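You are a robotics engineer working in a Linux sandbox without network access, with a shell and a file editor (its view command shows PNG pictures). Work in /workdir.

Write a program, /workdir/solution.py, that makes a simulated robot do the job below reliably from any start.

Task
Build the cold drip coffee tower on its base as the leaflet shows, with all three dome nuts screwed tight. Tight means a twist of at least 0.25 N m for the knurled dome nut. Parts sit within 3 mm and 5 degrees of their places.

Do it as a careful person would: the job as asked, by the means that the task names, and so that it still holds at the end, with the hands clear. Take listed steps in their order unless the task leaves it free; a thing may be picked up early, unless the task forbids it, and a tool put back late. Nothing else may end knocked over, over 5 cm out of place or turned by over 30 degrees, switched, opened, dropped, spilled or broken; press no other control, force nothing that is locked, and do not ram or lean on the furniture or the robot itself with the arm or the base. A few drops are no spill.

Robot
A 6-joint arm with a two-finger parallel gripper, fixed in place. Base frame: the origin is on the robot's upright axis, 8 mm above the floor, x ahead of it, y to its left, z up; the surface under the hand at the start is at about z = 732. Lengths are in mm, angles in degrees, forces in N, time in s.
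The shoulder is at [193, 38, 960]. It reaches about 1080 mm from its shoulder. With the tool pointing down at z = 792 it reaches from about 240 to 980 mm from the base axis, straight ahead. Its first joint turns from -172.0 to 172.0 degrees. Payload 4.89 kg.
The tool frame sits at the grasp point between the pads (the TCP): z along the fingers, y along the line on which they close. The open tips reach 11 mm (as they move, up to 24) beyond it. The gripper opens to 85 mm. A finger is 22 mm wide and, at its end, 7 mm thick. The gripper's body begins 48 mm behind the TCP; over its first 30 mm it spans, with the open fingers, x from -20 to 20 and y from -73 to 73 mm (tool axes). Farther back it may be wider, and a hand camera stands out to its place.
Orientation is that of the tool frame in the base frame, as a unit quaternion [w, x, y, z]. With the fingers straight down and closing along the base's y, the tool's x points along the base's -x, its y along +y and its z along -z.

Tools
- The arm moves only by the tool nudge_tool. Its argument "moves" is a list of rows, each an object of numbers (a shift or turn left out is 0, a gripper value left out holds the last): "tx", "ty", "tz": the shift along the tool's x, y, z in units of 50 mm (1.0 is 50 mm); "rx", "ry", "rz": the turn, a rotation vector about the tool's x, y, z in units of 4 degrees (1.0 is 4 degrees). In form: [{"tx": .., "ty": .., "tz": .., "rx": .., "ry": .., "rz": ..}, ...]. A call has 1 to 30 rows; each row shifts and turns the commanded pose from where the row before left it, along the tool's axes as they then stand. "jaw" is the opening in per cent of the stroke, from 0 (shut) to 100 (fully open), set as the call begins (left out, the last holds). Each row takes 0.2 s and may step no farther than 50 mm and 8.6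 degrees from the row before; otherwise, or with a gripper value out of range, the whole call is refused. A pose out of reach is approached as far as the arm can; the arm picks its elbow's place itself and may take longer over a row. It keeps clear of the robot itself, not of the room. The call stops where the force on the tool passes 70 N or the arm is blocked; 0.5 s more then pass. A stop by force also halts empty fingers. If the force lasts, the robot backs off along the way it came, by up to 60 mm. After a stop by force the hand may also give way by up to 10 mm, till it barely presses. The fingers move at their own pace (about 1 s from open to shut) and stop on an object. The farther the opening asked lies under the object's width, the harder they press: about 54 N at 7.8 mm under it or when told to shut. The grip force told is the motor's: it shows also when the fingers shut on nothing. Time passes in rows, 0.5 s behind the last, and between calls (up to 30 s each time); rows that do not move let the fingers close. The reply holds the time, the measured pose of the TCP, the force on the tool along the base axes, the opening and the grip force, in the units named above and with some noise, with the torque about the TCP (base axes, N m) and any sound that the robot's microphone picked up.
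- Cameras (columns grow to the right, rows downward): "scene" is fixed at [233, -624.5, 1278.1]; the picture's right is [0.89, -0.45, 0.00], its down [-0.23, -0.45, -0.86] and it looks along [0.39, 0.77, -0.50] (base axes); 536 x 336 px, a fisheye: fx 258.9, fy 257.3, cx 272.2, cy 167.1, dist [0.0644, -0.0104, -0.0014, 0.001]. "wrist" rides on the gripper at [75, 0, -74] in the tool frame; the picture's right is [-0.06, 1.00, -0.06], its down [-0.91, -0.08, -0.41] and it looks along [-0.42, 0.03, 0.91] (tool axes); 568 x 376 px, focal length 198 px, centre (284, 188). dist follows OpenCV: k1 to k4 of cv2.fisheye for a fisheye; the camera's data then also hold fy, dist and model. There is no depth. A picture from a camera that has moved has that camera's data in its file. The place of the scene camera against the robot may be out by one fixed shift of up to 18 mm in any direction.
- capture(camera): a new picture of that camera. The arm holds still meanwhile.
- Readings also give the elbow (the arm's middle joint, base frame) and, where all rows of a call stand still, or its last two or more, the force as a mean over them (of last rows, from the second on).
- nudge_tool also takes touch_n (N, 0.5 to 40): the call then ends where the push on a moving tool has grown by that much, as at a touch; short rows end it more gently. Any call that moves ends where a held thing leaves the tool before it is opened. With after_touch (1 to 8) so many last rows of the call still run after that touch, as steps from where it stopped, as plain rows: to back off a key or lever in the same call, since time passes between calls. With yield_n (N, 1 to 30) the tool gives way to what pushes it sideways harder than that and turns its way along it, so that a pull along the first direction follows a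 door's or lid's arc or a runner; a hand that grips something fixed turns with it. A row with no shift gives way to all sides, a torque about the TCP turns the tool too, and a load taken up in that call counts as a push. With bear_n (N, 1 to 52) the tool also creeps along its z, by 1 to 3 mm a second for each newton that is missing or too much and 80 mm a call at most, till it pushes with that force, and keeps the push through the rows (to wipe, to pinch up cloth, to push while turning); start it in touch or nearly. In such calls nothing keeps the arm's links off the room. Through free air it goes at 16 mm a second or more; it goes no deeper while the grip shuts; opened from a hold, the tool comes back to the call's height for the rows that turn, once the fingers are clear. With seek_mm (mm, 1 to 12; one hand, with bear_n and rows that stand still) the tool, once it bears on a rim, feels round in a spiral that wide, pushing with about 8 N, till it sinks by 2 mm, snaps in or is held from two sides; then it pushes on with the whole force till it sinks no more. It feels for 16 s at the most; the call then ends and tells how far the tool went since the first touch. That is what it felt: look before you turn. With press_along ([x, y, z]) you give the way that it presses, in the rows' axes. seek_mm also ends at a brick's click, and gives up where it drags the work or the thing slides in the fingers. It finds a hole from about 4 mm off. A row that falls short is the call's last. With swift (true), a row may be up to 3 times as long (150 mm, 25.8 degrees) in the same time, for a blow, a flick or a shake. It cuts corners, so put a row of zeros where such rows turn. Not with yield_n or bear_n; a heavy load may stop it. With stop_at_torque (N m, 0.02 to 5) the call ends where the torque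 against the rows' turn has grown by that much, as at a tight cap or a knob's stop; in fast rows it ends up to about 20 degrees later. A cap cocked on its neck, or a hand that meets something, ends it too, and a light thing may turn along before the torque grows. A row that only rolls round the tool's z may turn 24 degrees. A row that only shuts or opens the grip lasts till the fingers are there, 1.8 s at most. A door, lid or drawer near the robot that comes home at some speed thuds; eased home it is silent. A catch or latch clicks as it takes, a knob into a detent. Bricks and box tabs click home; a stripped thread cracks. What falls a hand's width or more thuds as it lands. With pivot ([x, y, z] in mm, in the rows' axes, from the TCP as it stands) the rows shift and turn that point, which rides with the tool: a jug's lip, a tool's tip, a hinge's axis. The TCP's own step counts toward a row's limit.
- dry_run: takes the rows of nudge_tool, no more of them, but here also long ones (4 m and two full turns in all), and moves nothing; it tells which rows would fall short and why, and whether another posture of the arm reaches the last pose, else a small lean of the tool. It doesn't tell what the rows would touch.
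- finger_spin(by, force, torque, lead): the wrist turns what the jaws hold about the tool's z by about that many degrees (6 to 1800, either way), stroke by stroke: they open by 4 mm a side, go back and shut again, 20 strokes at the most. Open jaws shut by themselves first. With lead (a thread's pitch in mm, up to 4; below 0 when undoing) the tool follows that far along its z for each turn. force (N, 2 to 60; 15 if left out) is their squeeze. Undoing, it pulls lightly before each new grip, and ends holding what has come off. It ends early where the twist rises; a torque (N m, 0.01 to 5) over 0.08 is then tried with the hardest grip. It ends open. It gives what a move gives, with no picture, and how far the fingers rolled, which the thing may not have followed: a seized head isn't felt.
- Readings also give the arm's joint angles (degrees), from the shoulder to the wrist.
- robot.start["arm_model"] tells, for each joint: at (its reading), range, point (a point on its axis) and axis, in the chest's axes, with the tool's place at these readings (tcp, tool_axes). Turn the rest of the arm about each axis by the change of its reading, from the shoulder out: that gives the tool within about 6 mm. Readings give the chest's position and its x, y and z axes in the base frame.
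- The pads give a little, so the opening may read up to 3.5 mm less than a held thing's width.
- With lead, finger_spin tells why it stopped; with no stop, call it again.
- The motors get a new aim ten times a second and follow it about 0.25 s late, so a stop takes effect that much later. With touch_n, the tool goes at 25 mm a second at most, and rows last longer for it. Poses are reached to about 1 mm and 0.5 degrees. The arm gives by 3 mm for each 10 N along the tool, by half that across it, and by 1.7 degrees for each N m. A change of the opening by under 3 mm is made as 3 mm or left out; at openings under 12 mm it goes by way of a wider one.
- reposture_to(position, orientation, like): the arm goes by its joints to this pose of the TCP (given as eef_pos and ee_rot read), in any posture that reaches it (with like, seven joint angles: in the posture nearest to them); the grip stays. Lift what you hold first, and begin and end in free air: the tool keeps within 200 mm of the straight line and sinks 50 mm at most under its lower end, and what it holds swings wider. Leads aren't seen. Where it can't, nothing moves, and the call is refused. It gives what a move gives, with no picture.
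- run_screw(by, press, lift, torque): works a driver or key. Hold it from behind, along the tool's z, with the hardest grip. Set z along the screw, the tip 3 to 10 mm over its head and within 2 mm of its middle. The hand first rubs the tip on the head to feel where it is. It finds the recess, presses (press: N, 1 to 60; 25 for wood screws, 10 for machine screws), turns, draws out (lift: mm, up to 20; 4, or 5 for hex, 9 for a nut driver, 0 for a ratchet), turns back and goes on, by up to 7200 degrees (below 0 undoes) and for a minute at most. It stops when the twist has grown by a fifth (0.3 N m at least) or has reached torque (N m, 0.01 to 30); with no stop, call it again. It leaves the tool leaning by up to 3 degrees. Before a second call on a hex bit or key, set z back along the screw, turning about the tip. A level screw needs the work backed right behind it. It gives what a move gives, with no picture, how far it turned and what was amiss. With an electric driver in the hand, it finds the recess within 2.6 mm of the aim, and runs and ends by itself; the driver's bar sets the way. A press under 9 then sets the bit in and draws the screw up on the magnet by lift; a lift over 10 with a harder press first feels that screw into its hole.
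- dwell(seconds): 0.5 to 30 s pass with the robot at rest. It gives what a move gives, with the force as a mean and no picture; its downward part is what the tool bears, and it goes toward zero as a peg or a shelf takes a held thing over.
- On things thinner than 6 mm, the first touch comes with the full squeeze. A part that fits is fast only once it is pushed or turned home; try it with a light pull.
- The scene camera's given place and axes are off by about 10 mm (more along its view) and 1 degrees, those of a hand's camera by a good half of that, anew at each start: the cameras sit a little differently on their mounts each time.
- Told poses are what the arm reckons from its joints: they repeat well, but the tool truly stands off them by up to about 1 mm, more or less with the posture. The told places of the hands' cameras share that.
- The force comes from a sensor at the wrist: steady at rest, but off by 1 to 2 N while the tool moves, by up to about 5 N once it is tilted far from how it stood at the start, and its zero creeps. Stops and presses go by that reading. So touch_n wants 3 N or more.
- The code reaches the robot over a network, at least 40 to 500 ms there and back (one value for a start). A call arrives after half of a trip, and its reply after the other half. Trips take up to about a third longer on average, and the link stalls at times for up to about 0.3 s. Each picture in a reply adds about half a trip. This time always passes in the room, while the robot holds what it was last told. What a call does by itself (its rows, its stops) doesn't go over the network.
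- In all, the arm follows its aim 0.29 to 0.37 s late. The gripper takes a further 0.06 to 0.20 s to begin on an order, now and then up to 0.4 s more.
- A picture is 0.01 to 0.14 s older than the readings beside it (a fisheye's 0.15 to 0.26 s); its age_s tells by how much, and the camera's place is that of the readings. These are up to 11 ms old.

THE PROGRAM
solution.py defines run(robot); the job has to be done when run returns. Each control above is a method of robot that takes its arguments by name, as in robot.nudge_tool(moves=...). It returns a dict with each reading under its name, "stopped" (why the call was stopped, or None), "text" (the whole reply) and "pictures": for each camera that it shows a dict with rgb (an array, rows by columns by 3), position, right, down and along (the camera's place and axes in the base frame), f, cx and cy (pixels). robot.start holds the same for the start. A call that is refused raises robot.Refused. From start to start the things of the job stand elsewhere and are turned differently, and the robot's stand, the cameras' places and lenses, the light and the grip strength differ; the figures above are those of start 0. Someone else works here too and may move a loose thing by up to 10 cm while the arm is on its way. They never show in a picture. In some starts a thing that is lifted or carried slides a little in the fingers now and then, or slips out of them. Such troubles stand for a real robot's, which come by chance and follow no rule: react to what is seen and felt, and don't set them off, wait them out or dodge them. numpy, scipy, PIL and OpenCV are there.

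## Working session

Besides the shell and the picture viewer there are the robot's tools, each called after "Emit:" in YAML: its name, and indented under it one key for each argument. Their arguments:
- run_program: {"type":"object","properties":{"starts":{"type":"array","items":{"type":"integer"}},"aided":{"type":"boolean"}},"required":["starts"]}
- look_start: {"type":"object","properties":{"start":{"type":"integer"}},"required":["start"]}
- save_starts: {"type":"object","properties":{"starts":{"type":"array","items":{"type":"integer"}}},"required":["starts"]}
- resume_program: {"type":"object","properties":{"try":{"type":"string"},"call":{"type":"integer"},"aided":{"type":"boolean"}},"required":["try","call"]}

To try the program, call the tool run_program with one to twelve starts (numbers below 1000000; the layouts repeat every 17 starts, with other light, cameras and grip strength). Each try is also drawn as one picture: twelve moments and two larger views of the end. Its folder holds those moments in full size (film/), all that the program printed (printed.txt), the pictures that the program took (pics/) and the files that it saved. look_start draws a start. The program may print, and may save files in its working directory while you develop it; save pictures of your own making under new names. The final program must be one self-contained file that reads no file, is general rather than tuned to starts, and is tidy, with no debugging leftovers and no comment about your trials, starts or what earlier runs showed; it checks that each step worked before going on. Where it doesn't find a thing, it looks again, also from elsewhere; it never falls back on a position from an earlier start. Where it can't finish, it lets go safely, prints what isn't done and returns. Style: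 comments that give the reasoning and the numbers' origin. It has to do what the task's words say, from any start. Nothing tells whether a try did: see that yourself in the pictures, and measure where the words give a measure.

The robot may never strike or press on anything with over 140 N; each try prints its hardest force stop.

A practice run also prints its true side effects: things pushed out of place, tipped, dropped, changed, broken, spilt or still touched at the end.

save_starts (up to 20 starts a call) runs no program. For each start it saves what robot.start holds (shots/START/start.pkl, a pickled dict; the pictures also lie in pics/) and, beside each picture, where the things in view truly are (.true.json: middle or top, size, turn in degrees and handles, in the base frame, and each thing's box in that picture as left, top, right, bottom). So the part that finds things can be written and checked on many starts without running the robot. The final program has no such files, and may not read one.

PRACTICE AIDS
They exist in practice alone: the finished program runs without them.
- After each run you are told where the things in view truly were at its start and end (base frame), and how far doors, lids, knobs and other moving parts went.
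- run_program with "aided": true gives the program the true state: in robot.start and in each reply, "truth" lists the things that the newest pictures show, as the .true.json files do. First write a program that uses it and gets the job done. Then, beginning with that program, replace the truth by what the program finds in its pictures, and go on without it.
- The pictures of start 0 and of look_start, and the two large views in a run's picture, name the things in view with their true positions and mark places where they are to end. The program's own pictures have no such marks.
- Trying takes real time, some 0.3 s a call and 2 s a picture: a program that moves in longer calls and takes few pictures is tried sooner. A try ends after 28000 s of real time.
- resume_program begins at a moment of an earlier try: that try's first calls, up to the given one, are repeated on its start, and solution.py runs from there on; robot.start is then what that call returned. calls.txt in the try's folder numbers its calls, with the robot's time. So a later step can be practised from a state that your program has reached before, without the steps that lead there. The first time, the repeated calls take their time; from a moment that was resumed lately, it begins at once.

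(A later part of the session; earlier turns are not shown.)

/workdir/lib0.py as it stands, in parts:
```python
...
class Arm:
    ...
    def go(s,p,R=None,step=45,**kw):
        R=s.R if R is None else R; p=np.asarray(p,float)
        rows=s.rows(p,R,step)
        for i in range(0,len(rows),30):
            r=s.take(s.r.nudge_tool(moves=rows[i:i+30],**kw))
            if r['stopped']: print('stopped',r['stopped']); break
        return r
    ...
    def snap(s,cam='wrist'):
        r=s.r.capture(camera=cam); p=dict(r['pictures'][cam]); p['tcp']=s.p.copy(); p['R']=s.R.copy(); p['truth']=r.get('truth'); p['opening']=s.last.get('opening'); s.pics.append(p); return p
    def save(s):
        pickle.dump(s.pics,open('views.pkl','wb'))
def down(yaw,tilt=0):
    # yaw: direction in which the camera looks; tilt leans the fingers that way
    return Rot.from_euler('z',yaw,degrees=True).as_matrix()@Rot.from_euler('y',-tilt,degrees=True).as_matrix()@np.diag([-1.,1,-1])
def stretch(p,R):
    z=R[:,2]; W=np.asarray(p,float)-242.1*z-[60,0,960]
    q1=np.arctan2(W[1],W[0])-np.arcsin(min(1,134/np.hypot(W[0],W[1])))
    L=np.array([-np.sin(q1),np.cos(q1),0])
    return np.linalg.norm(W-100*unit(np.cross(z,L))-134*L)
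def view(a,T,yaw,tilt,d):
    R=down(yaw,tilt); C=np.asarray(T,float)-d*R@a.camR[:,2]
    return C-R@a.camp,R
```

View /workdir/tmp/m.png

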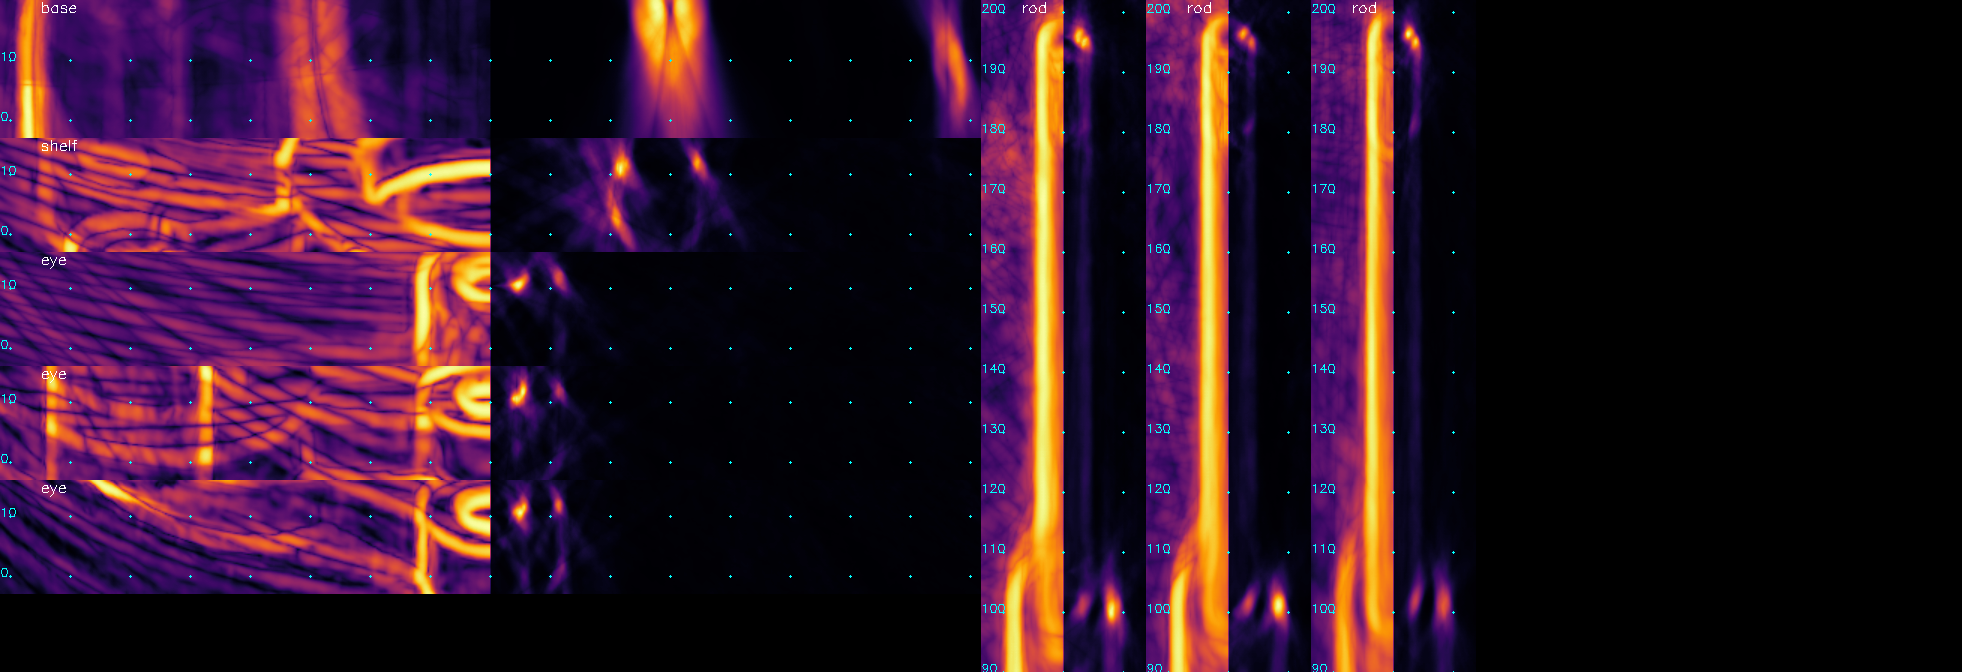

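View /workdir/tmp/m2.png

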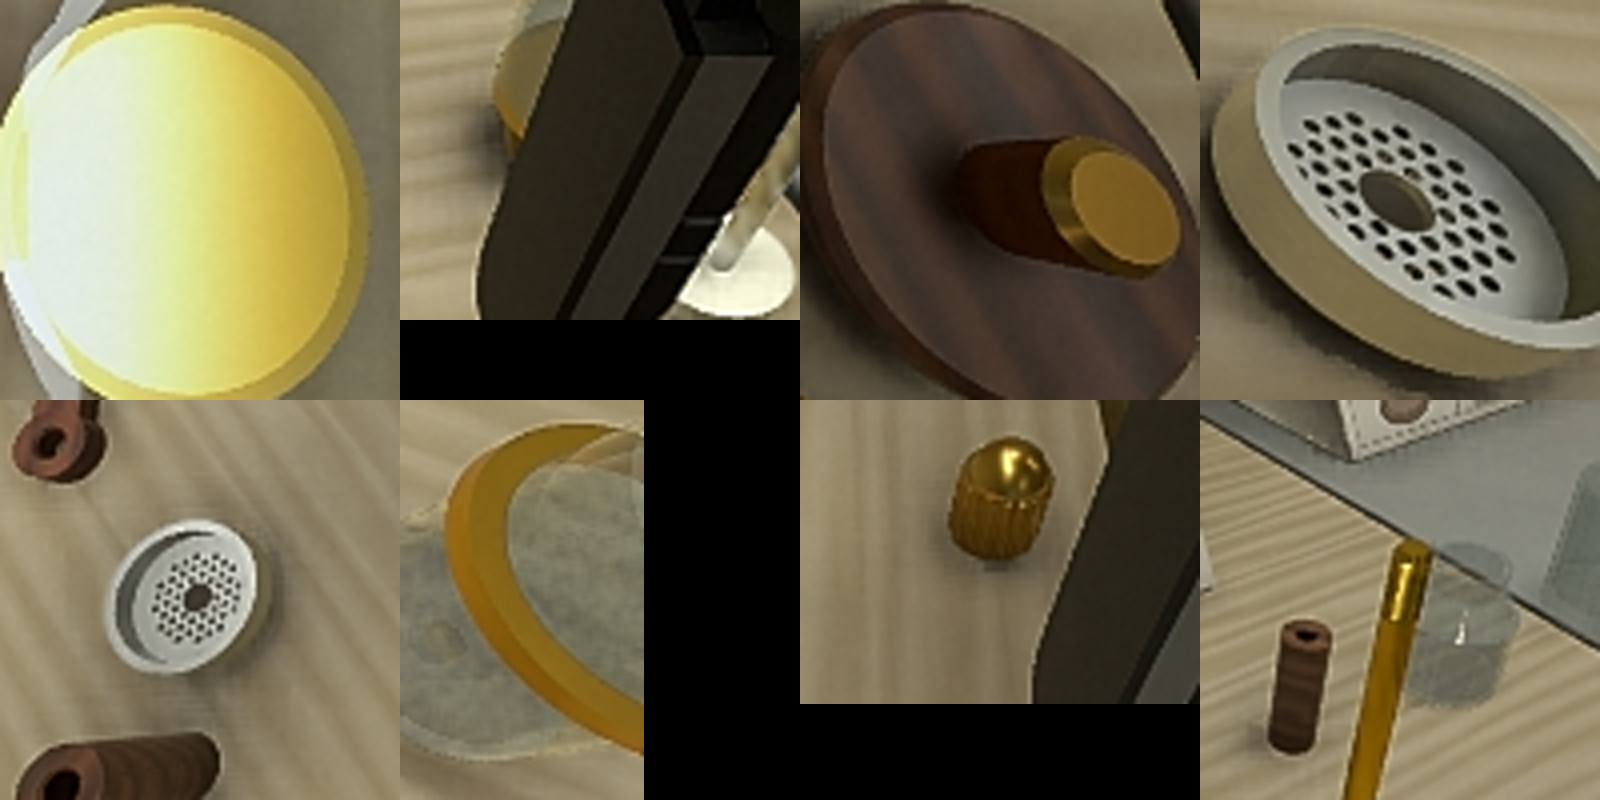

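```bash
cd /workdir && cat lib0.py > solution.py; cat >> solution.py <<'E'
def run(robot):
    a=Arm(robot); t0=time.time()
    pol=lambda az,r,z:np.array([60+r*np.cos(np.radians(az)),r*np.sin(np.radians(az)),z])
    a.go([a.p[0],a.p[1],1130])
    B=None
    for az in (25,-5,-35,-65):
        a.go(pol(az,620,1130),down(az)); p=a.snap(); p['tag']='sweep'
        for o in p['truth']:
            if o['name']=='tower base': B=np.r_[o['centre'][:2],740]
    if B is None:
        a.save(); print('nobase'); return
    az0=np.degrees(np.arctan2(B[1],B[0]-60))
    for daz,r,dy in ((-32,500,0),(-16,500,25),(0,500,-25),(16,500,25),(32,500,0),(30,780,-20),(15,780,20),(-15,780,-20),(-30,780,20)):
        a.go(pol(az0+daz,r,1040),down(az0+daz+dy)); a.snap()['tag']='grid'
    for yaw,tilt,d in ((-130,0,190),(-70,0,190),(-50,30,250),(0,30,250),(50,30,250),(0,0,190),(70,0,190),(130,0,190)):
        p,R=view(a,B+[0,0,180],az0+yaw,tilt,d)
        p[2]=max(p[2],1030)
        while stretch(p,R)>810: p=p-pol(az0,5,0)+[60,0,0]
        a.go(p,R); a.snap()['tag']='base'
    a.save(); print(round(time.time()-t0))
E
```

```text
(no output)
```

Emit:
run_program:
  starts: [102,103,104,105,106,107,108,109,110,111,112,113]
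  aided: true

```text
start 102: the program ran to its end; ended at 13 s after 9 calls; force stops 0; side effects: none; picture: runs/007_start102/film.png
truly, at the start (base frame, mm): drip flask middle [621.0, -158.0, 764.0], turned 141.0 degrees; tower shelf middle [1107.0, 71.0, 738.0], turned 38.0 degrees; tower shelf middle [909.0, 152.0, 738.0], turned -104.0 degrees; coffee cylinder middle [784.0, -268.0, 760.0], turned -12.0 degrees; ceramic filter middle [631.0, -227.0, 768.0], turned -36.0 degrees; drip spreader middle [530.0, -141.0, 741.0], turned 33.0 degrees; tower pillar middle [762.0, 86.0, 761.0], turned 111.0 degrees; tower pillar middle [1049.0, 0.0, 761.0], turned -123.0 degrees; tower pillar middle [683.0, -266.0, 761.0], turned 42.0 degrees; water vessel middle [740.0, -191.0, 769.0], turned 141.0 degrees; tower lid middle [777.0, -15.0, 746.0], turned 120.0 degrees; knurled dome nut middle [694.0, 47.0, 743.0], turned -98.0 degrees; knurled dome nut middle [835.0, 226.0, 743.0], turned 14.0 degrees; knurled dome nut middle [658.0, 5.0, 743.0], turned -172.0 degrees; tower base middle [920.0, -145.0, 833.0], turned -139.0 degrees; filter lid middle [455.0, -240.0, 745.0], turned -145.0 degrees
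truly, at the end (base frame, mm): drip flask middle [621.0, -158.0, 764.0], turned 141.0 degrees; tower shelf middle [1107.0, 71.0, 738.0], turned 38.0 degrees; tower shelf middle [909.0, 152.0, 738.0], turned -104.0 degrees; coffee cylinder middle [784.0, -268.0, 760.0], turned -12.0 degrees; ceramic filter middle [631.0, -227.0, 768.0], turned -36.0 degrees; drip spreader middle [530.0, -141.0, 741.0], turned 33.0 degrees; tower pillar middle [762.0, 86.0, 761.0], turned 111.0 degrees; tower pillar middle [1049.0, 0.0, 761.0], turned -123.0 degrees; tower pillar middle [683.0, -266.0, 761.0], turned 42.0 degrees; water vessel middle [740.0, -191.0, 769.0], turned 141.0 degrees; tower lid middle [777.0, -15.0, 746.0], turned 120.0 degrees; knurled dome nut middle [694.0, 47.0, 743.0], turned -98.0 degrees; knurled dome nut middle [835.0, 226.0, 743.0], turned 14.0 degrees; knurled dome nut middle [658.0, 5.0, 743.0], turned -172.0 degrees; filter plate middle [425.0, -429.0, 740.0], turned -145.0 degrees
nobase

start 103: the program ran to its end; ended at 54 s after 43 calls; force stops 0; side effects: none; picture: runs/007_start103/film.png
truly, at the start (base frame, mm): drip flask middle [735.0, -324.0, 773.0], turned 99.0 degrees; tower shelf middle [1001.0, 81.0, 747.0], turned 101.0 degrees; tower shelf middle [866.0, 122.0, 747.0], turned -134.0 degrees; coffee cylinder middle [652.0, -120.0, 769.0], turned -114.0 degrees; ceramic filter middle [550.0, -234.0, 777.0], turned 8.0 degrees; drip spreader middle [754.0, 52.0, 750.0], turned 68.0 degrees; tower pillar middle [830.0, 252.0, 771.0], turned 177.0 degrees; tower pillar middle [705.0, 41.0, 771.0], turned 158.0 degrees; tower pillar middle [796.0, -256.0, 771.0], turned 174.0 degrees; water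 vessel middle [602.0, -199.0, 778.0], turned -107.0 degrees; tower lid middle [509.0, -184.0, 755.0], turned 158.0 degrees; knurled dome nut middle [587.0, -53.0, 752.0], turned -12.0 degrees; knurled dome nut middle [513.0, -127.0, 752.0], turned -69.0 degrees; knurled dome nut middle [739.0, 158.0, 752.0], turned -9.0 degrees; filter lid middle [434.0, -271.0, 755.0], turned -78.0 degrees; tower base middle [829.0, -117.0, 840.0], turned -163.0 degrees
truly, at the end (base frame, mm): drip flask middle [735.0, -324.0, 773.0], turned 99.0 degrees; tower shelf middle [1001.0, 81.0, 747.0], turned 101.0 degrees; tower shelf middle [866.0, 122.0, 747.0], turned -134.0 degrees; coffee cylinder middle [652.0, -120.0, 769.0], turned -114.0 degrees; ceramic filter middle [550.0, -234.0, 777.0], turned 8.0 degrees; drip spreader middle [754.0, 52.0, 750.0], turned 68.0 degrees; tower pillar middle [830.0, 252.0, 771.0], turned 177.0 degrees; tower pillar middle [705.0, 41.0, 771.0], turned 158.0 degrees; tower pillar middle [796.0, -256.0, 771.0], turned 174.0 degrees; water vessel middle [602.0, -199.0, 778.0], turned -107.0 degrees; tower lid middle [509.0, -184.0, 755.0], turned 158.0 degrees; knurled dome nut middle [587.0, -53.0, 752.0], turned -12.0 degrees; knurled dome nut middle [513.0, -127.0, 752.0], turned -69.0 degrees; knurled dome nut middle [739.0, 158.0, 752.0], turned -9.0 degrees; tower base middle [829.0, -117.0, 840.0], turned -163.0 degrees; drip tower leaflet middle [1056.0, -257.0, 870.0], turned -129.0 degrees
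48

start 104: the program ran to its end; ended at 62 s after 43 calls; force stops 0; side effects: none; picture: runs/007_start104/film.png
truly, at the start (base frame, mm): drip flask middle [763.0, -20.0, 776.0], turned 105.0 degrees; tower shelf middle [982.0, 7.0, 748.0], turned -163.0 degrees; tower shelf middle [852.0, 163.0, 748.0], turned 129.0 degrees; coffee cylinder middle [676.0, -285.0, 770.0], turned 157.0 degrees; ceramic filter middle [676.0, -41.0, 780.0], turned -31.0 degrees; drip spreader middle [978.0, 182.0, 751.0], turned -156.0 degrees; tower pillar middle [788.0, -218.0, 773.0], turned -158.0 degrees; tower pillar middle [764.0, 54.0, 773.0], turned -117.0 degrees; tower pillar middle [689.0, 37.0, 773.0], turned -85.0 degrees; water vessel middle [624.0, -154.0, 780.0], turned -128.0 degrees; tower lid middle [526.0, -209.0, 756.0], turned -116.0 degrees; knurled dome nut middle [776.0, -304.0, 753.0], turned -20.0 degrees; knurled dome nut middle [823.0, 20.0, 753.0], turned -21.0 degrees; knurled dome nut middle [730.0, -84.0, 753.0], turned -144.0 degrees
truly, at the end (base frame, mm): drip flask middle [763.0, -20.0, 776.0], turned 105.0 degrees; tower shelf middle [982.0, 7.0, 748.0], turned -163.0 degrees; tower shelf middle [852.0, 163.0, 748.0], turned 129.0 degrees; coffee cylinder middle [676.0, -285.0, 770.0], turned 157.0 degrees; ceramic filter middle [676.0, -41.0, 780.0], turned -31.0 degrees; drip spreader middle [978.0, 182.0, 751.0], turned -156.0 degrees; tower pillar middle [788.0, -218.0, 773.0], turned -158.0 degrees; tower pillar middle [764.0, 54.0, 773.0], turned -117.0 degrees; tower pillar middle [689.0, 37.0, 773.0], turned -85.0 degrees; water vessel middle [624.0, -154.0, 780.0], turned -128.0 degrees;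 tower lid middle [526.0, -209.0, 756.0], turned -116.0 degrees; knurled dome nut middle [776.0, -304.0, 753.0], turned -20.0 degrees; knurled dome nut middle [823.0, 20.0, 753.0], turned -21.0 degrees; knurled dome nut middle [730.0, -84.0, 753.0], turned -144.0 degrees; tower base middle [896.0, -119.0, 847.0], turned -135.0 degrees; drip tower leaflet middle [1093.0, -246.0, 869.0], turned -140.0 degrees
55

start 105: the program ran to its end; ended at 15 s after 9 calls; force stops 0; side effects: none; picture: runs/007_start105/film.png
truly, at the start (base frame, mm): drip flask middle [697.0, -463.0, 770.0], turned -168.0 degrees; tower shelf middle [1015.0, -157.0, 743.0], turned 35.0 degrees; tower shelf middle [891.0, -72.0, 743.0], turned -165.0 degrees; coffee cylinder middle [598.0, -480.0, 765.0], turned 16.0 degrees; ceramic filter middle [873.0, -213.0, 774.0], turned 96.0 degrees; drip spreader middle [726.0, -124.0, 746.0], turned -60.0 degrees; tower pillar middle [670.0, -345.0, 767.0], turned -120.0 degrees; tower pillar middle [638.0, -264.0, 767.0], turned -86.0 degrees; tower pillar middle [583.0, -327.0, 767.0], turned -172.0 degrees; water vessel middle [545.0, -430.0, 774.0], turned -154.0 degrees; tower lid middle [468.0, -307.0, 751.0], turned 122.0 degrees; knurled dome nut middle [940.0, -305.0, 748.0], turned -135.0 degrees; knurled dome nut middle [601.0, -158.0, 748.0], turned 129.0 degrees; knurled dome nut middle [524.0, -270.0, 748.0], turned 14.0 degrees; filter press middle [231.0, -414.0, 757.0], turned 169.0 degrees; filter plate middle [273.0, -557.0, 745.0], turned 166.0 degrees
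truly, at the end (base frame, mm): drip flask middle [697.0, -463.0, 770.0], turned -168.0 degrees; tower shelf middle [1015.0, -157.0, 743.0], turned 35.0 degrees; tower shelf middle [891.0, -72.0, 743.0], turned -165.0 degrees; coffee cylinder middle [598.0, -480.0, 765.0], turned 16.0 degrees; drip spreader middle [726.0, -124.0, 746.0], turned -60.0 degrees; tower pillar middle [670.0, -345.0, 767.0], turned -120.0 degrees; tower pillar middle [638.0, -264.0, 767.0], turned -86.0 degrees; tower pillar middle [583.0, -327.0, 767.0], turned -172.0 degrees; water vessel middle [545.0, -430.0, 774.0], turned -154.0 degrees; tower lid middle [468.0, -307.0, 751.0], turned 122.0 degrees; knurled dome nut middle [601.0, -158.0, 748.0], turned 129.0 degrees; knurled dome nut middle [524.0, -270.0, 748.0], turned 14.0 degrees; tasting glass middle [416.0, -537.0, 775.0], turned -129.0 degrees; filter plate middle [273.0, -557.0, 745.0], turned 166.0 degrees; filter cup middle [384.0, -447.0, 762.0], turned -157.0 degrees; coaster middle [359.0, -661.0, 743.0], turned -178.0 degrees
nobase

start 106: the program ran to its end; ended at 12 s after 9 calls; force stops 0; side effects: none; picture: runs/007_start106/film.png
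truly, at the start (base frame, mm): drip flask middle [838.0, -167.0, 767.0], turned -100.0 degrees; tower shelf middle [1014.0, 215.0, 739.0], turned -135.0 degrees; tower shelf middle [836.0, 292.0, 739.0], turned -3.0 degrees; coffee cylinder middle [906.0, -193.0, 761.0], turned -160.0 degrees; ceramic filter middle [815.0, 148.0, 771.0], turned 116.0 degrees; drip spreader middle [768.0, -224.0, 742.0], turned 49.0 degrees; tower pillar middle [788.0, -50.0, 764.0], turned -140.0 degrees; tower pillar middle [672.0, -96.0, 764.0], turned -173.0 degrees; tower pillar middle [624.0, -49.0, 764.0], turned 121.0 degrees; water vessel middle [731.0, 29.0, 771.0], turned -44.0 degrees; tower lid middle [637.0, -191.0, 747.0], turned -79.0 degrees; knurled dome nut middle [752.0, 155.0, 744.0], turned -108.0 degrees; knurled dome nut middle [817.0, 82.0, 744.0], turned 78.0 degrees; knurled dome nut middle [588.0, -67.0, 744.0], turned 7.0 degrees
truly, at the end (base frame, mm): drip flask middle [838.0, -167.0, 767.0], turned -100.0 degrees; tower shelf middle [1014.0, 215.0, 739.0], turned -135.0 degrees; tower shelf middle [836.0, 292.0, 739.0], turned -3.0 degrees; coffee cylinder middle [906.0, -193.0, 761.0], turned -160.0 degrees; ceramic filter middle [815.0, 148.0, 771.0], turned 116.0 degrees; drip spreader middle [768.0, -224.0, 742.0], turned 49.0 degrees; tower pillar middle [788.0, -50.0, 764.0], turned -140.0 degrees; tower pillar middle [672.0, -96.0, 764.0], turned -173.0 degrees; tower pillar middle [624.0, -49.0, 764.0], turned 121.0 degrees; water vessel middle [731.0, 29.0, 771.0], turned -44.0 degrees; tower lid middle [637.0, -191.0, 747.0], turned -79.0 degrees; knurled dome nut middle [752.0, 155.0, 744.0], turned -108.0 degrees; knurled dome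 nut middle [817.0, 82.0, 744.0], turned 78.0 degrees; knurled dome nut middle [588.0, -67.0, 744.0], turned 7.0 degrees
nobase

start 107: the program ran to its end; ended at 55 s after 43 calls; force stops 0; side effects: none; picture: runs/007_start107/film.png
truly, at the start (base frame, mm): drip flask middle [764.0, -217.0, 783.0], turned -141.0 degrees; tower shelf middle [1045.0, 70.0, 755.0], turned 64.0 degrees; tower shelf middle [909.0, 196.0, 755.0], turned 43.0 degrees; coffee cylinder middle [552.0, -96.0, 778.0], turned 5.0 degrees; ceramic filter middle [685.0, -9.0, 787.0], turned -172.0 degrees; drip spreader middle [783.0, -321.0, 759.0], turned 124.0 degrees; tower pillar middle [673.0, -112.0, 780.0], turned -75.0 degrees; tower pillar middle [709.0, -153.0, 780.0], turned 96.0 degrees; tower pillar middle [709.0, 78.0, 780.0], turned -46.0 degrees; water vessel middle [608.0, -6.0, 788.0], turned -51.0 degrees; tower lid middle [668.0, -199.0, 764.0], turned -161.0 degrees; knurled dome nut middle [647.0, 46.0, 761.0], turned 90.0 degrees; knurled dome nut middle [732.0, 35.0, 761.0], turned 11.0 degrees; knurled dome nut middle [760.0, 140.0, 761.0], turned 42.0 degrees; tower base middle [830.0, -62.0, 854.0], turned -141.0 degrees; filter lid middle [463.0, -225.0, 763.0], turned -89.0 degrees
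truly, at the end (base frame, mm): drip flask middle [764.0, -217.0, 783.0], turned -141.0 degrees; tower shelf middle [1045.0, 70.0, 755.0], turned 64.0 degrees; tower shelf middle [909.0, 196.0, 755.0], turned 43.0 degrees; coffee cylinder middle [552.0, -96.0, 778.0], turned 5.0 degrees; ceramic filter middle [685.0, -9.0, 787.0], turned -172.0 degrees; drip spreader middle [783.0, -321.0, 759.0], turned 124.0 degrees; tower pillar middle [673.0, -112.0, 780.0], turned -75.0 degrees; tower pillar middle [709.0, -153.0, 780.0], turned 96.0 degrees; tower pillar middle [709.0, 78.0, 780.0], turned -46.0 degrees; water vessel middle [608.0, -6.0, 788.0], turned -51.0 degrees; tower lid middle [668.0, -199.0, 764.0], turned -161.0 degrees; knurled dome nut middle [647.0, 46.0, 761.0], turned 90.0 degrees; knurled dome nut middle [732.0, 35.0, 761.0], turned 11.0 degrees; knurled dome nut middle [760.0, 140.0, 761.0], turned 42.0 degrees; tower base middle [830.0, -62.0, 854.0], turned -141.0 degrees; drip tower leaflet middle [1083.0, -216.0, 886.0], turned -136.0 degrees
49

start 108: the program ran to its end; ended at 54 s after 43 calls; force stops 0; side effects: none; picture: runs/007_start108/film.png
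truly, at the start (base frame, mm): drip flask middle [711.0, -184.0, 777.0], turned -153.0 degrees; tower shelf middle [1065.0, 126.0, 750.0], turned -158.0 degrees; tower shelf middle [893.0, 177.0, 750.0], turned -123.0 degrees; coffee cylinder middle [795.0, 97.0, 772.0], turned 19.0 degrees; ceramic filter middle [763.0, -245.0, 781.0], turned 63.0 degrees; drip spreader middle [874.0, -196.0, 753.0], turned 63.0 degrees; tower pillar middle [859.0, 287.0, 774.0], turned -98.0 degrees; tower pillar middle [680.0, -66.0, 774.0], turned 84.0 degrees; tower pillar middle [762.0, 149.0, 774.0], turned -39.0 degrees; water vessel middle [939.0, -374.0, 782.0], turned -21.0 degrees; tower lid middle [613.0, -128.0, 758.0], turned -4.0 degrees; knurled dome nut middle [693.0, 15.0, 755.0], turned -53.0 degrees; knurled dome nut middle [751.0, -119.0, 755.0], turned 10.0 degrees; knurled dome nut middle [847.0, 51.0, 755.0], turned 46.0 degrees; filter press middle [451.0, -374.0, 763.0], turned -128.0 degrees; filter plate middle [559.0, -451.0, 752.0], turned -92.0 degrees
truly, at the end (base frame, mm): drip flask middle [711.0, -184.0, 777.0], turned -153.0 degrees; tower shelf middle [1065.0, 126.0, 750.0], turned -158.0 degrees; tower shelf middle [893.0, 177.0, 750.0], turned -123.0 degrees; coffee cylinder middle [795.0, 97.0, 772.0], turned 19.0 degrees; ceramic filter middle [763.0, -245.0, 781.0], turned 63.0 degrees; drip spreader middle [874.0, -196.0, 753.0], turned 63.0 degrees; tower pillar middle [859.0, 287.0, 774.0], turned -98.0 degrees; tower pillar middle [680.0, -66.0, 774.0], turned 84.0 degrees; tower pillar middle [762.0, 149.0, 774.0], turned -39.0 degrees; tower lid middle [613.0, -128.0, 758.0], turned -4.0 degrees; knurled dome nut middle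 [693.0, 15.0, 755.0], turned -53.0 degrees; knurled dome nut middle [751.0, -119.0, 755.0], turned 10.0 degrees; knurled dome nut middle [847.0, 51.0, 755.0], turned 46.0 degrees; tower base middle [907.0, -63.0, 846.0], turned -171.0 degrees; drip tower leaflet middle [1167.0, -154.0, 877.0], turned -121.0 degrees; filter cup middle [678.0, -320.0, 768.0], turned -76.0 degrees
50

start 109: the program ran to its end; ended at 60 s after 43 calls; force stops 0; side effects: none; picture: runs/007_start109/film.png
truly, at the start (base frame, mm): drip flask middle [778.0, -195.0, 776.0], turned 127.0 degrees; tower shelf middle [986.0, 174.0, 750.0], turned 72.0 degrees; tower shelf middle [830.0, 245.0, 750.0], turned 163.0 degrees; coffee cylinder middle [661.0, -242.0, 771.0], turned 118.0 degrees; ceramic filter middle [516.0, -113.0, 779.0], turned -73.0 degrees; drip spreader middle [553.0, -152.0, 753.0], turned -23.0 degrees; tower pillar middle [768.0, 72.0, 773.0], turned 104.0 degrees; tower pillar middle [578.0, -28.0, 773.0], turned -1.0 degrees; tower pillar middle [753.0, 156.0, 773.0], turned -82.0 degrees; water vessel middle [632.0, 31.0, 780.0], turned -122.0 degrees; tower lid middle [695.0, -131.0, 758.0], turned -73.0 degrees; knurled dome nut middle [682.0, 154.0, 755.0], turned 70.0 degrees; knurled dome nut middle [848.0, 111.0, 755.0], turned 161.0 degrees; knurled dome nut middle [633.0, -79.0, 755.0], turned 28.0 degrees; filter lid middle [463.0, -255.0, 759.0], turned -106.0 degrees; tower base middle [814.0, -69.0, 839.0], turned -111.0 degrees
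truly, at the end (base frame, mm): drip flask middle [778.0, -195.0, 776.0], turned 127.0 degrees; tower shelf middle [986.0, 174.0, 750.0], turned 72.0 degrees; tower shelf middle [830.0, 245.0, 750.0], turned 163.0 degrees; coffee cylinder middle [661.0, -242.0, 771.0], turned 118.0 degrees; ceramic filter middle [516.0, -113.0, 779.0], turned -73.0 degrees; drip spreader middle [553.0, -152.0, 753.0], turned -23.0 degrees; tower pillar middle [768.0, 72.0, 773.0], turned 104.0 degrees; tower pillar middle [578.0, -28.0, 773.0], turned -1.0 degrees; tower pillar middle [753.0, 156.0, 773.0], turned -82.0 degrees; water vessel middle [632.0, 31.0, 780.0], turned -122.0 degrees; tower lid middle [695.0, -131.0, 758.0], turned -73.0 degrees; knurled dome nut middle [682.0, 154.0, 755.0], turned 70.0 degrees; knurled dome nut middle [848.0, 111.0, 755.0], turned 161.0 degrees; knurled dome nut middle [633.0, -79.0, 755.0], turned 28.0 degrees; tower base middle [814.0, -69.0, 839.0], turned -111.0 degrees; drip tower leaflet middle [1039.0, -170.0, 888.0], turned -120.0 degrees
49

start 110: the program ran to its end; ended at 56 s after 43 calls; force stops 0; side effects: none; picture: runs/007_start110/film.png
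truly, at the start (base frame, mm): drip flask middle [528.0, -751.0, 775.0], turned -147.0 degrees; tower shelf middle [774.0, -431.0, 747.0], turned 115.0 degrees; tower shelf middle [669.0, -309.0, 747.0], turned -127.0 degrees; coffee cylinder middle [303.0, -497.0, 770.0], turned -178.0 degrees; ceramic filter middle [402.0, -380.0, 779.0], turned -150.0 degrees; drip spreader middle [386.0, -633.0, 750.0], turned -149.0 degrees; tower pillar middle [853.0, -313.0, 772.0], turned -25.0 degrees; tower pillar middle [463.0, -574.0, 772.0], turned 41.0 degrees; tower pillar middle [339.0, -422.0, 772.0], turned -68.0 degrees; water vessel middle [506.0, -654.0, 779.0], turned 136.0 degrees; tower lid middle [308.0, -618.0, 755.0], turned -65.0 degrees; knurled dome nut middle [495.0, -285.0, 752.0], turned 56.0 degrees; knurled dome nut middle [501.0, -404.0, 752.0], turned -65.0 degrees; knurled dome nut middle [434.0, -417.0, 752.0], turned -144.0 degrees; filter lid middle [112.0, -580.0, 756.0], turned -124.0 degrees; filter cup middle [176.0, -669.0, 767.0], turned -110.0 degrees
truly, at the end (base frame, mm): drip flask middle [528.0, -751.0, 775.0], turned -147.0 degrees; tower shelf middle [774.0, -431.0, 747.0], turned 115.0 degrees; tower shelf middle [669.0, -309.0, 747.0], turned -127.0 degrees; coffee cylinder middle [303.0, -497.0, 770.0], turned -178.0 degrees; ceramic filter middle [402.0, -380.0, 779.0], turned -150.0 degrees; drip spreader middle [386.0, -633.0, 750.0], turned -149.0 degrees; tower pillar middle [853.0, -313.0, 772.0], turned -25.0 degrees; tower pillar middle [463.0, -574.0, 772.0], turned 41.0 degrees; tower pillar middle [339.0, -422.0, 772.0], turned -68.0 degrees; water vessel middle [506.0, -654.0, 779.0], turned 136.0 degrees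; tower lid middle [308.0, -618.0, 755.0], turned -65.0 degrees; knurled dome nut middle [495.0, -285.0, 752.0], turned 56.0 degrees; knurled dome nut middle [501.0, -404.0, 752.0], turned -65.0 degrees; knurled dome nut middle [434.0, -417.0, 752.0], turned -144.0 degrees; tower base middle [615.0, -538.0, 846.0], turned -138.0 degrees; drip tower leaflet middle [817.0, -673.0, 875.0], turned -139.0 degrees
50

start 111: the program ran to its end; ended at 60 s after 43 calls; force stops 0; side effects: none; picture: runs/007_start111/film.png
truly, at the start (base frame, mm): drip flask middle [675.0, -129.0, 779.0], turned 66.0 degrees; tower shelf middle [954.0, 75.0, 750.0], turned 30.0 degrees; tower shelf middle [795.0, 240.0, 750.0], turned -15.0 degrees; coffee cylinder middle [559.0, -52.0, 774.0], turned 67.0 degrees; ceramic filter middle [550.0, -216.0, 783.0], turned -105.0 degrees; drip spreader middle [498.0, -144.0, 753.0], turned -56.0 degrees; tower pillar middle [468.0, -86.0, 776.0], turned 128.0 degrees; tower pillar middle [669.0, 142.0, 776.0], turned -94.0 degrees; tower pillar middle [769.0, 110.0, 776.0], turned -42.0 degrees; water vessel middle [687.0, -229.0, 784.0], turned -144.0 degrees; tower lid middle [498.0, 4.0, 759.0], turned -14.0 degrees; knurled dome nut middle [558.0, 29.0, 756.0], turned -124.0 degrees; knurled dome nut middle [605.0, -15.0, 756.0], turned -8.0 degrees; knurled dome nut middle [607.0, -139.0, 756.0], turned 49.0 degrees; tower base middle [804.0, -34.0, 853.0], turned -161.0 degrees; filter cup middle [469.0, -346.0, 767.0], turned -108.0 degrees
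truly, at the end (base frame, mm): drip flask middle [675.0, -129.0, 779.0], turned 66.0 degrees; tower shelf middle [954.0, 75.0, 750.0], turned 30.0 degrees; tower shelf middle [795.0, 240.0, 750.0], turned -15.0 degrees; coffee cylinder middle [559.0, -52.0, 774.0], turned 67.0 degrees; ceramic filter middle [550.0, -216.0, 783.0], turned -105.0 degrees; drip spreader middle [498.0, -144.0, 753.0], turned -56.0 degrees; tower pillar middle [468.0, -86.0, 776.0], turned 128.0 degrees; tower pillar middle [669.0, 142.0, 776.0], turned -94.0 degrees; tower pillar middle [769.0, 110.0, 776.0], turned -42.0 degrees; water vessel middle [687.0, -229.0, 784.0], turned -144.0 degrees; tower lid middle [498.0, 4.0, 759.0], turned -14.0 degrees; knurled dome nut middle [558.0, 29.0, 756.0], turned -124.0 degrees; knurled dome nut middle [605.0, -15.0, 756.0], turned -8.0 degrees; knurled dome nut middle [607.0, -139.0, 756.0], turned 49.0 degrees; tower base middle [804.0, -34.0, 853.0], turned -161.0 degrees; drip tower leaflet middle [973.0, -250.0, 879.0], turned -125.0 degrees
51

start 112: the program ran to its end; ended at 54 s after 43 calls; force stops 0; side effects: none; picture: runs/007_start112/film.png
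truly, at the start (base frame, mm): drip flask middle [667.0, -35.0, 772.0], turned 131.0 degrees; tower shelf middle [947.0, 170.0, 746.0], turned -132.0 degrees; tower shelf middle [800.0, 307.0, 746.0], turned -73.0 degrees; coffee cylinder middle [648.0, -200.0, 767.0], turned 56.0 degrees; ceramic filter middle [796.0, -155.0, 775.0], turned -160.0 degrees; drip spreader middle [668.0, 150.0, 749.0], turned -24.0 degrees; tower pillar middle [545.0, -6.0, 769.0], turned -155.0 degrees; tower pillar middle [524.0, 37.0, 769.0], turned 62.0 degrees; tower pillar middle [772.0, 170.0, 769.0], turned -62.0 degrees; water vessel middle [629.0, 73.0, 776.0], turned 26.0 degrees; tower lid middle [532.0, -71.0, 753.0], turned -179.0 degrees; knurled dome nut middle [692.0, -111.0, 751.0], turned -146.0 degrees; knurled dome nut middle [724.0, 158.0, 751.0], turned 114.0 degrees; knurled dome nut middle [564.0, -161.0, 751.0], turned 23.0 degrees; tower base middle [845.0, 17.0, 837.0], turned -68.0 degrees
truly, at the end (base frame, mm): drip flask middle [667.0, -35.0, 772.0], turned 131.0 degrees; tower shelf middle [947.0, 170.0, 746.0], turned -132.0 degrees; tower shelf middle [800.0, 307.0, 746.0], turned -73.0 degrees; coffee cylinder middle [648.0, -200.0, 767.0], turned 56.0 degrees; ceramic filter middle [796.0, -155.0, 775.0], turned -160.0 degrees; drip spreader middle [668.0, 150.0, 749.0], turned -24.0 degrees; tower pillar middle [545.0, -6.0, 769.0], turned -155.0 degrees; tower pillar middle [524.0, 37.0, 769.0], turned 62.0 degrees; tower pillar middle [772.0, 170.0, 769.0], turned -62.0 degrees; water vessel middle [629.0, 73.0, 776.0], turned 26.0 degrees; tower lid middle [532.0, -71.0, 753.0], turned -179.0 degrees; knurled dome nut middle [692.0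, -111.0, 751.0], turned -146.0 degrees; knurled dome nut middle [724.0, 158.0, 751.0], turned 114.0 degrees; knurled dome nut middle [564.0, -161.0, 751.0], turned 23.0 degrees; tower base middle [845.0, 17.0, 837.0], turned -68.0 degrees; drip tower leaflet middle [1025.0, -142.0, 881.0], turned -116.0 degrees
50

start 113: the program ran to its end; ended at 14 s after 9 calls; force stops 0; side effects: none; picture: runs/007_start113/film.png
truly, at the start (base frame, mm): drip flask middle [795.0, -220.0, 774.0], turned 17.0 degrees; tower shelf middle [1077.0, -17.0, 747.0], turned 70.0 degrees; tower shelf middle [959.0, 98.0, 747.0], turned -121.0 degrees; coffee cylinder middle [881.0, -321.0, 769.0], turned 131.0 degrees; ceramic filter middle [699.0, -77.0, 778.0], turned -69.0 degrees; drip spreader middle [648.0, -221.0, 750.0], turned -119.0 degrees; tower pillar middle [889.0, 181.0, 771.0], turned 61.0 degrees; tower pillar middle [747.0, -121.0, 771.0], turned 162.0 degrees; tower pillar middle [906.0, -12.0, 771.0], turned 37.0 degrees; water vessel middle [683.0, -333.0, 779.0], turned -118.0 degrees; tower lid middle [830.0, 56.0, 755.0], turned 177.0 degrees; knurled dome nut middle [680.0, -179.0, 752.0], turned -143.0 degrees; knurled dome nut middle [826.0, -99.0, 752.0], turned -89.0 degrees; knurled dome nut middle [1031.0, 219.0, 752.0], turned -139.0 degrees; filter lid middle [516.0, -285.0, 754.0], turned -81.0 degrees; filter cup middle [571.0, -405.0, 765.0], turned -163.0 degrees
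truly, at the end (base frame, mm): drip flask middle [795.0, -220.0, 774.0], turned 17.0 degrees; tower shelf middle [1077.0, -17.0, 747.0], turned 70.0 degrees; tower shelf middle [959.0, 98.0, 747.0], turned -121.0 degrees; coffee cylinder middle [881.0, -321.0, 769.0], turned 131.0 degrees; ceramic filter middle [699.0, -77.0, 778.0], turned -69.0 degrees; drip spreader middle [648.0, -221.0, 750.0], turned -119.0 degrees; tower pillar middle [889.0, 181.0, 771.0], turned 61.0 degrees; tower pillar middle [747.0, -121.0, 771.0], turned 162.0 degrees; tower pillar middle [906.0, -12.0, 771.0], turned 37.0 degrees; water vessel middle [683.0, -333.0, 779.0], turned -118.0 degrees; tower lid middle [830.0, 56.0, 755.0], turned 177.0 degrees; knurled dome nut middle [680.0, -179.0, 752.0], turned -143.0 degrees; knurled dome nut middle [826.0, -99.0, 752.0], turned -89.0 degrees; knurled dome nut middle [1031.0, 219.0, 752.0], turned -139.0 degrees; filter plate middle [493.0, -538.0, 749.0], turned -151.0 degrees; filter press middle [464.0, -405.0, 760.0], turned -125.0 degrees
nobase
```

Emit:
run_program:
  starts: [114,115,116,117,118]
  aided: true

```text
start 114: the program ran to its end; ended at 63 s after 43 calls; force stops 0; side effects: none; picture: runs/008_start114/film.png
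truly, at the start (base frame, mm): drip flask middle [793.0, 2.0, 769.0], turned -34.0 degrees; tower shelf middle [1069.0, 40.0, 744.0], turned -114.0 degrees; tower shelf middle [862.0, 119.0, 744.0], turned -120.0 degrees; coffee cylinder middle [767.0, -188.0, 764.0], turned 43.0 degrees; ceramic filter middle [563.0, -198.0, 773.0], turned -144.0 degrees; drip spreader middle [990.0, 183.0, 747.0], turned -160.0 degrees; tower pillar middle [923.0, 215.0, 766.0], turned 114.0 degrees; tower pillar middle [640.0, -115.0, 766.0], turned -35.0 degrees; tower pillar middle [743.0, 104.0, 766.0], turned -160.0 degrees; water vessel middle [659.0, -38.0, 773.0], turned -46.0 degrees; tower lid middle [677.0, -165.0, 751.0], turned 84.0 degrees; knurled dome nut middle [802.0, -256.0, 749.0], turned 80.0 degrees; knurled dome nut middle [921.0, 24.0, 749.0], turned -153.0 degrees; knurled dome nut middle [581.0, -101.0, 749.0], turned 166.0 degrees
truly, at the end (base frame, mm): drip flask middle [793.0, 2.0, 769.0], turned -34.0 degrees; tower shelf middle [1069.0, 40.0, 744.0], turned -114.0 degrees; tower shelf middle [862.0, 119.0, 744.0], turned -120.0 degrees; coffee cylinder middle [767.0, -188.0, 764.0], turned 43.0 degrees; ceramic filter middle [563.0, -198.0, 773.0], turned -144.0 degrees; drip spreader middle [990.0, 183.0, 747.0], turned -160.0 degrees; tower pillar middle [923.0, 215.0, 766.0], turned 114.0 degrees; tower pillar middle [640.0, -115.0, 766.0], turned -35.0 degrees; tower pillar middle [743.0, 104.0, 766.0], turned -160.0 degrees; water vessel middle [659.0, -38.0, 773.0], turned -46.0 degrees; tower lid middle [677.0, -165.0, 751.0], turned 84.0 degrees; knurled dome nut middle [802.0, -256.0, 749.0], turned 80.0 degrees; knurled dome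 nut middle [921.0, 24.0, 749.0], turned -153.0 degrees; knurled dome nut middle [581.0, -101.0, 749.0], turned 166.0 degrees; tower base middle [919.0, -112.0, 833.0], turned -130.0 degrees; drip tower leaflet middle [1104.0, -233.0, 873.0], turned -121.0 degrees
48

start 115: the program ran to its end; ended at 56 s after 43 calls; force stops 0; side effects: none; picture: runs/008_start115/film.png
truly, at the start (base frame, mm): drip flask middle [588.0, -459.0, 775.0], turned -102.0 degrees; tower shelf middle [868.0, -161.0, 748.0], turned 13.0 degrees; tower shelf middle [793.0, -2.0, 748.0], turned -146.0 degrees; coffee cylinder middle [613.0, -155.0, 770.0], turned -36.0 degrees; ceramic filter middle [459.0, -433.0, 779.0], turned 180.0 degrees; drip spreader middle [367.0, -252.0, 751.0], turned -107.0 degrees; tower pillar middle [601.0, -335.0, 772.0], turned 3.0 degrees; tower pillar middle [395.0, -382.0, 772.0], turned -125.0 degrees; tower pillar middle [670.0, -110.0, 772.0], turned 11.0 degrees; water vessel middle [504.0, -505.0, 779.0], turned 11.0 degrees; tower lid middle [527.0, -356.0, 756.0], turned 136.0 degrees; knurled dome nut middle [631.0, -87.0, 753.0], turned 71.0 degrees; knurled dome nut middle [486.0, -314.0, 753.0], turned -104.0 degrees; knurled dome nut middle [554.0, -233.0, 753.0], turned -10.0 degrees; filter cup middle [352.0, -438.0, 767.0], turned -145.0 degrees; tasting glass middle [343.0, -526.0, 781.0], turned 164.0 degrees
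truly, at the end (base frame, mm): drip flask middle [588.0, -459.0, 775.0], turned -102.0 degrees; tower shelf middle [868.0, -161.0, 748.0], turned 13.0 degrees; tower shelf middle [793.0, -2.0, 748.0], turned -146.0 degrees; coffee cylinder middle [613.0, -155.0, 770.0], turned -36.0 degrees; ceramic filter middle [459.0, -433.0, 779.0], turned 180.0 degrees; drip spreader middle [367.0, -252.0, 751.0], turned -107.0 degrees; tower pillar middle [601.0, -335.0, 772.0], turned 3.0 degrees; tower pillar middle [395.0, -382.0, 772.0], turned -125.0 degrees; tower pillar middle [670.0, -110.0, 772.0], turned 11.0 degrees; water vessel middle [504.0, -505.0, 779.0], turned 11.0 degrees; tower lid middle [527.0, -356.0, 756.0], turned 136.0 degrees; knurled dome nut middle [631.0, -87.0, 753.0], turned 71.0 degrees; knurled dome nut middle [486.0, -314.0, 753.0], turned -104.0 degrees; knurled dome nut middle [554.0, -233.0, 753.0], turned -10.0 degrees; tower base middle [714.0, -281.0, 844.0], turned -122.0 degrees; drip tower leaflet middle [808.0, -541.0, 882.0], turned -147.0 degrees
46

start 116: the program ran to its end; ended at 59 s after 43 calls; force stops 0; side effects: none; picture: runs/008_start116/film.png
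truly, at the start (base frame, mm): drip flask middle [812.0, -383.0, 768.0], turned -139.0 degrees; tower shelf middle [1105.0, 30.0, 741.0], turned 161.0 degrees; tower shelf middle [940.0, 152.0, 741.0], turned -136.0 degrees; coffee cylinder middle [529.0, -164.0, 763.0], turned -74.0 degrees; ceramic filter middle [780.0, -26.0, 772.0], turned 121.0 degrees; drip spreader middle [722.0, -344.0, 744.0], turned 55.0 degrees; tower pillar middle [733.0, -185.0, 765.0], turned 134.0 degrees; tower pillar middle [794.0, -271.0, 765.0], turned 17.0 degrees; tower pillar middle [793.0, 165.0, 765.0], turned -138.0 degrees; water vessel middle [837.0, -313.0, 772.0], turned -176.0 degrees; tower lid middle [649.0, -121.0, 749.0], turned -2.0 degrees; knurled dome nut middle [731.0, -92.0, 746.0], turned -14.0 degrees; knurled dome nut middle [803.0, 19.0, 746.0], turned 170.0 degrees; knurled dome nut middle [729.0, -273.0, 746.0], turned 40.0 degrees; filter press middle [379.0, -408.0, 756.0], turned -155.0 degrees; filter lid middle [516.0, -276.0, 750.0], turned -90.0 degrees
truly, at the end (base frame, mm): drip flask middle [812.0, -383.0, 768.0], turned -139.0 degrees; tower shelf middle [1105.0, 30.0, 741.0], turned 161.0 degrees; tower shelf middle [940.0, 152.0, 741.0], turned -136.0 degrees; coffee cylinder middle [529.0, -164.0, 763.0], turned -74.0 degrees; ceramic filter middle [780.0, -26.0, 772.0], turned 121.0 degrees; drip spreader middle [722.0, -344.0, 744.0], turned 55.0 degrees; tower pillar middle [733.0, -185.0, 765.0], turned 134.0 degrees; tower pillar middle [794.0, -271.0, 765.0], turned 17.0 degrees; tower pillar middle [793.0, 165.0, 765.0], turned -138.0 degrees; water vessel middle [837.0, -313.0, 772.0], turned -176.0 degrees; tower lid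 middle [649.0, -121.0, 749.0], turned -2.0 degrees; knurled dome nut middle [731.0, -92.0, 746.0], turned -14.0 degrees; knurled dome nut middle [803.0, 19.0, 746.0], turned 170.0 degrees; knurled dome nut middle [729.0, -273.0, 746.0], turned 40.0 degrees; tower base middle [850.0, -146.0, 835.0], turned -117.0 degrees; drip tower leaflet middle [1082.0, -323.0, 859.0], turned -123.0 degrees
46

start 117: the program ran to its end; ended at 13 s after 9 calls; force stops 0; side effects: none; picture: runs/008_start117/film.png
truly, at the start (base frame, mm): drip flask middle [707.0, -220.0, 772.0], turned 138.0 degrees; tower shelf middle [1072.0, 72.0, 743.0], turned -39.0 degrees; tower shelf middle [923.0, 172.0, 743.0], turned -115.0 degrees; coffee cylinder middle [906.0, -356.0, 767.0], turned 128.0 degrees; ceramic filter middle [882.0, 40.0, 777.0], turned 174.0 degrees; drip spreader middle [799.0, -173.0, 746.0], turned -70.0 degrees; tower pillar middle [804.0, 65.0, 769.0], turned 68.0 degrees; tower pillar middle [690.0, -13.0, 769.0], turned -38.0 degrees; tower pillar middle [611.0, -88.0, 769.0], turned -162.0 degrees; water vessel middle [829.0, -259.0, 777.0], turned -37.0 degrees; tower lid middle [663.0, -142.0, 752.0], turned 50.0 degrees; knurled dome nut middle [595.0, -181.0, 749.0], turned 83.0 degrees; knurled dome nut middle [784.0, -10.0, 749.0], turned 20.0 degrees; filter press middle [413.0, -337.0, 757.0], turned -108.0 degrees; filter plate middle [461.0, -464.0, 745.0], turned -87.0 degrees; filter cup middle [557.0, -357.0, 762.0], turned -95.0 degrees
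truly, at the end (base frame, mm): drip flask middle [707.0, -220.0, 772.0], turned 138.0 degrees; tower shelf middle [1072.0, 72.0, 743.0], turned -39.0 degrees; tower shelf middle [923.0, 172.0, 743.0], turned -115.0 degrees; coffee cylinder middle [906.0, -356.0, 767.0], turned 128.0 degrees; ceramic filter middle [882.0, 40.0, 777.0], turned 174.0 degrees; drip spreader middle [799.0, -173.0, 746.0], turned -70.0 degrees; tower pillar middle [804.0, 65.0, 769.0], turned 68.0 degrees; tower pillar middle [690.0, -13.0, 769.0], turned -38.0 degrees; tower pillar middle [611.0, -88.0, 769.0], turned -162.0 degrees; water vessel middle [829.0, -259.0, 777.0], turned -37.0 degrees; tower lid middle [663.0, -142.0, 752.0], turned 50.0 degrees; knurled dome nut middle [595.0, -181.0, 749.0], turned 83.0 degrees; knurled dome nut middle [784.0, -10.0, 749.0], turned 20.0 degrees; filter plate middle [461.0, -464.0, 745.0], turned -87.0 degrees
nobase

start 118: the program ran to its end; ended at 14 s after 9 calls; force stops 0; side effects: none; picture: runs/008_start118/film.png
truly, at the start (base frame, mm): drip flask middle [821.0, -52.0, 766.0], turned -78.0 degrees; tower shelf middle [1075.0, -68.0, 739.0], turned 44.0 degrees; tower shelf middle [960.0, 112.0, 739.0], turned -114.0 degrees; coffee cylinder middle [797.0, -356.0, 761.0], turned 33.0 degrees; ceramic filter middle [860.0, 17.0, 770.0], turned 172.0 degrees; drip spreader middle [955.0, -38.0, 742.0], turned -179.0 degrees; tower pillar middle [691.0, -258.0, 763.0], turned -169.0 degrees; tower pillar middle [985.0, 20.0, 763.0], turned 110.0 degrees; tower pillar middle [882.0, -366.0, 763.0], turned 73.0 degrees; water vessel middle [679.0, -94.0, 770.0], turned 63.0 degrees; tower lid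 middle [839.0, -273.0, 747.0], turned -68.0 degrees; knurled dome nut middle [742.0, -177.0, 744.0], turned 55.0 degrees; knurled dome nut middle [619.0, -191.0, 744.0], turned -5.0 degrees; knurled dome nut middle [775.0, 56.0, 744.0], turned 73.0 degrees; filter press middle [404.0, -387.0, 753.0], turned -123.0 degrees; filter plate middle [443.0, -508.0, 741.0], turned -139.0 degrees
truly, at the end (base frame, mm): drip flask middle [821.0, -52.0, 766.0], turned -78.0 degrees; tower shelf middle [1075.0, -68.0, 739.0], turned 44.0 degrees; tower shelf middle [960.0, 112.0, 739.0], turned -114.0 degrees; coffee cylinder middle [797.0, -356.0, 761.0], turned 33.0 degrees; ceramic filter middle [860.0, 17.0, 770.0], turned 172.0 degrees; drip spreader middle [955.0, -38.0, 742.0], turned -179.0 degrees; tower pillar middle [691.0, -258.0, 763.0], turned -169.0 degrees; tower pillar middle [985.0, 20.0, 763.0], turned 110.0 degrees; tower pillar middle [882.0, -366.0, 763.0], turned 73.0 degrees; water vessel middle [679.0, -94.0, 770.0], turned 63.0 degrees; tower lid middle [839.0, -273.0, 747.0], turned -68.0 degrees; knurled dome nut middle [742.0, -177.0, 744.0], turned 55.0 degrees; knurled dome nut middle [619.0, -191.0, 744.0], turned -5.0 degrees; knurled dome nut middle [775.0, 56.0, 744.0], turned 73.0 degrees; filter plate middle [443.0, -508.0, 741.0], turned -139.0 degrees; filter press middle [404.0, -387.0, 753.0], turned -123.0 degrees
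nobase
```

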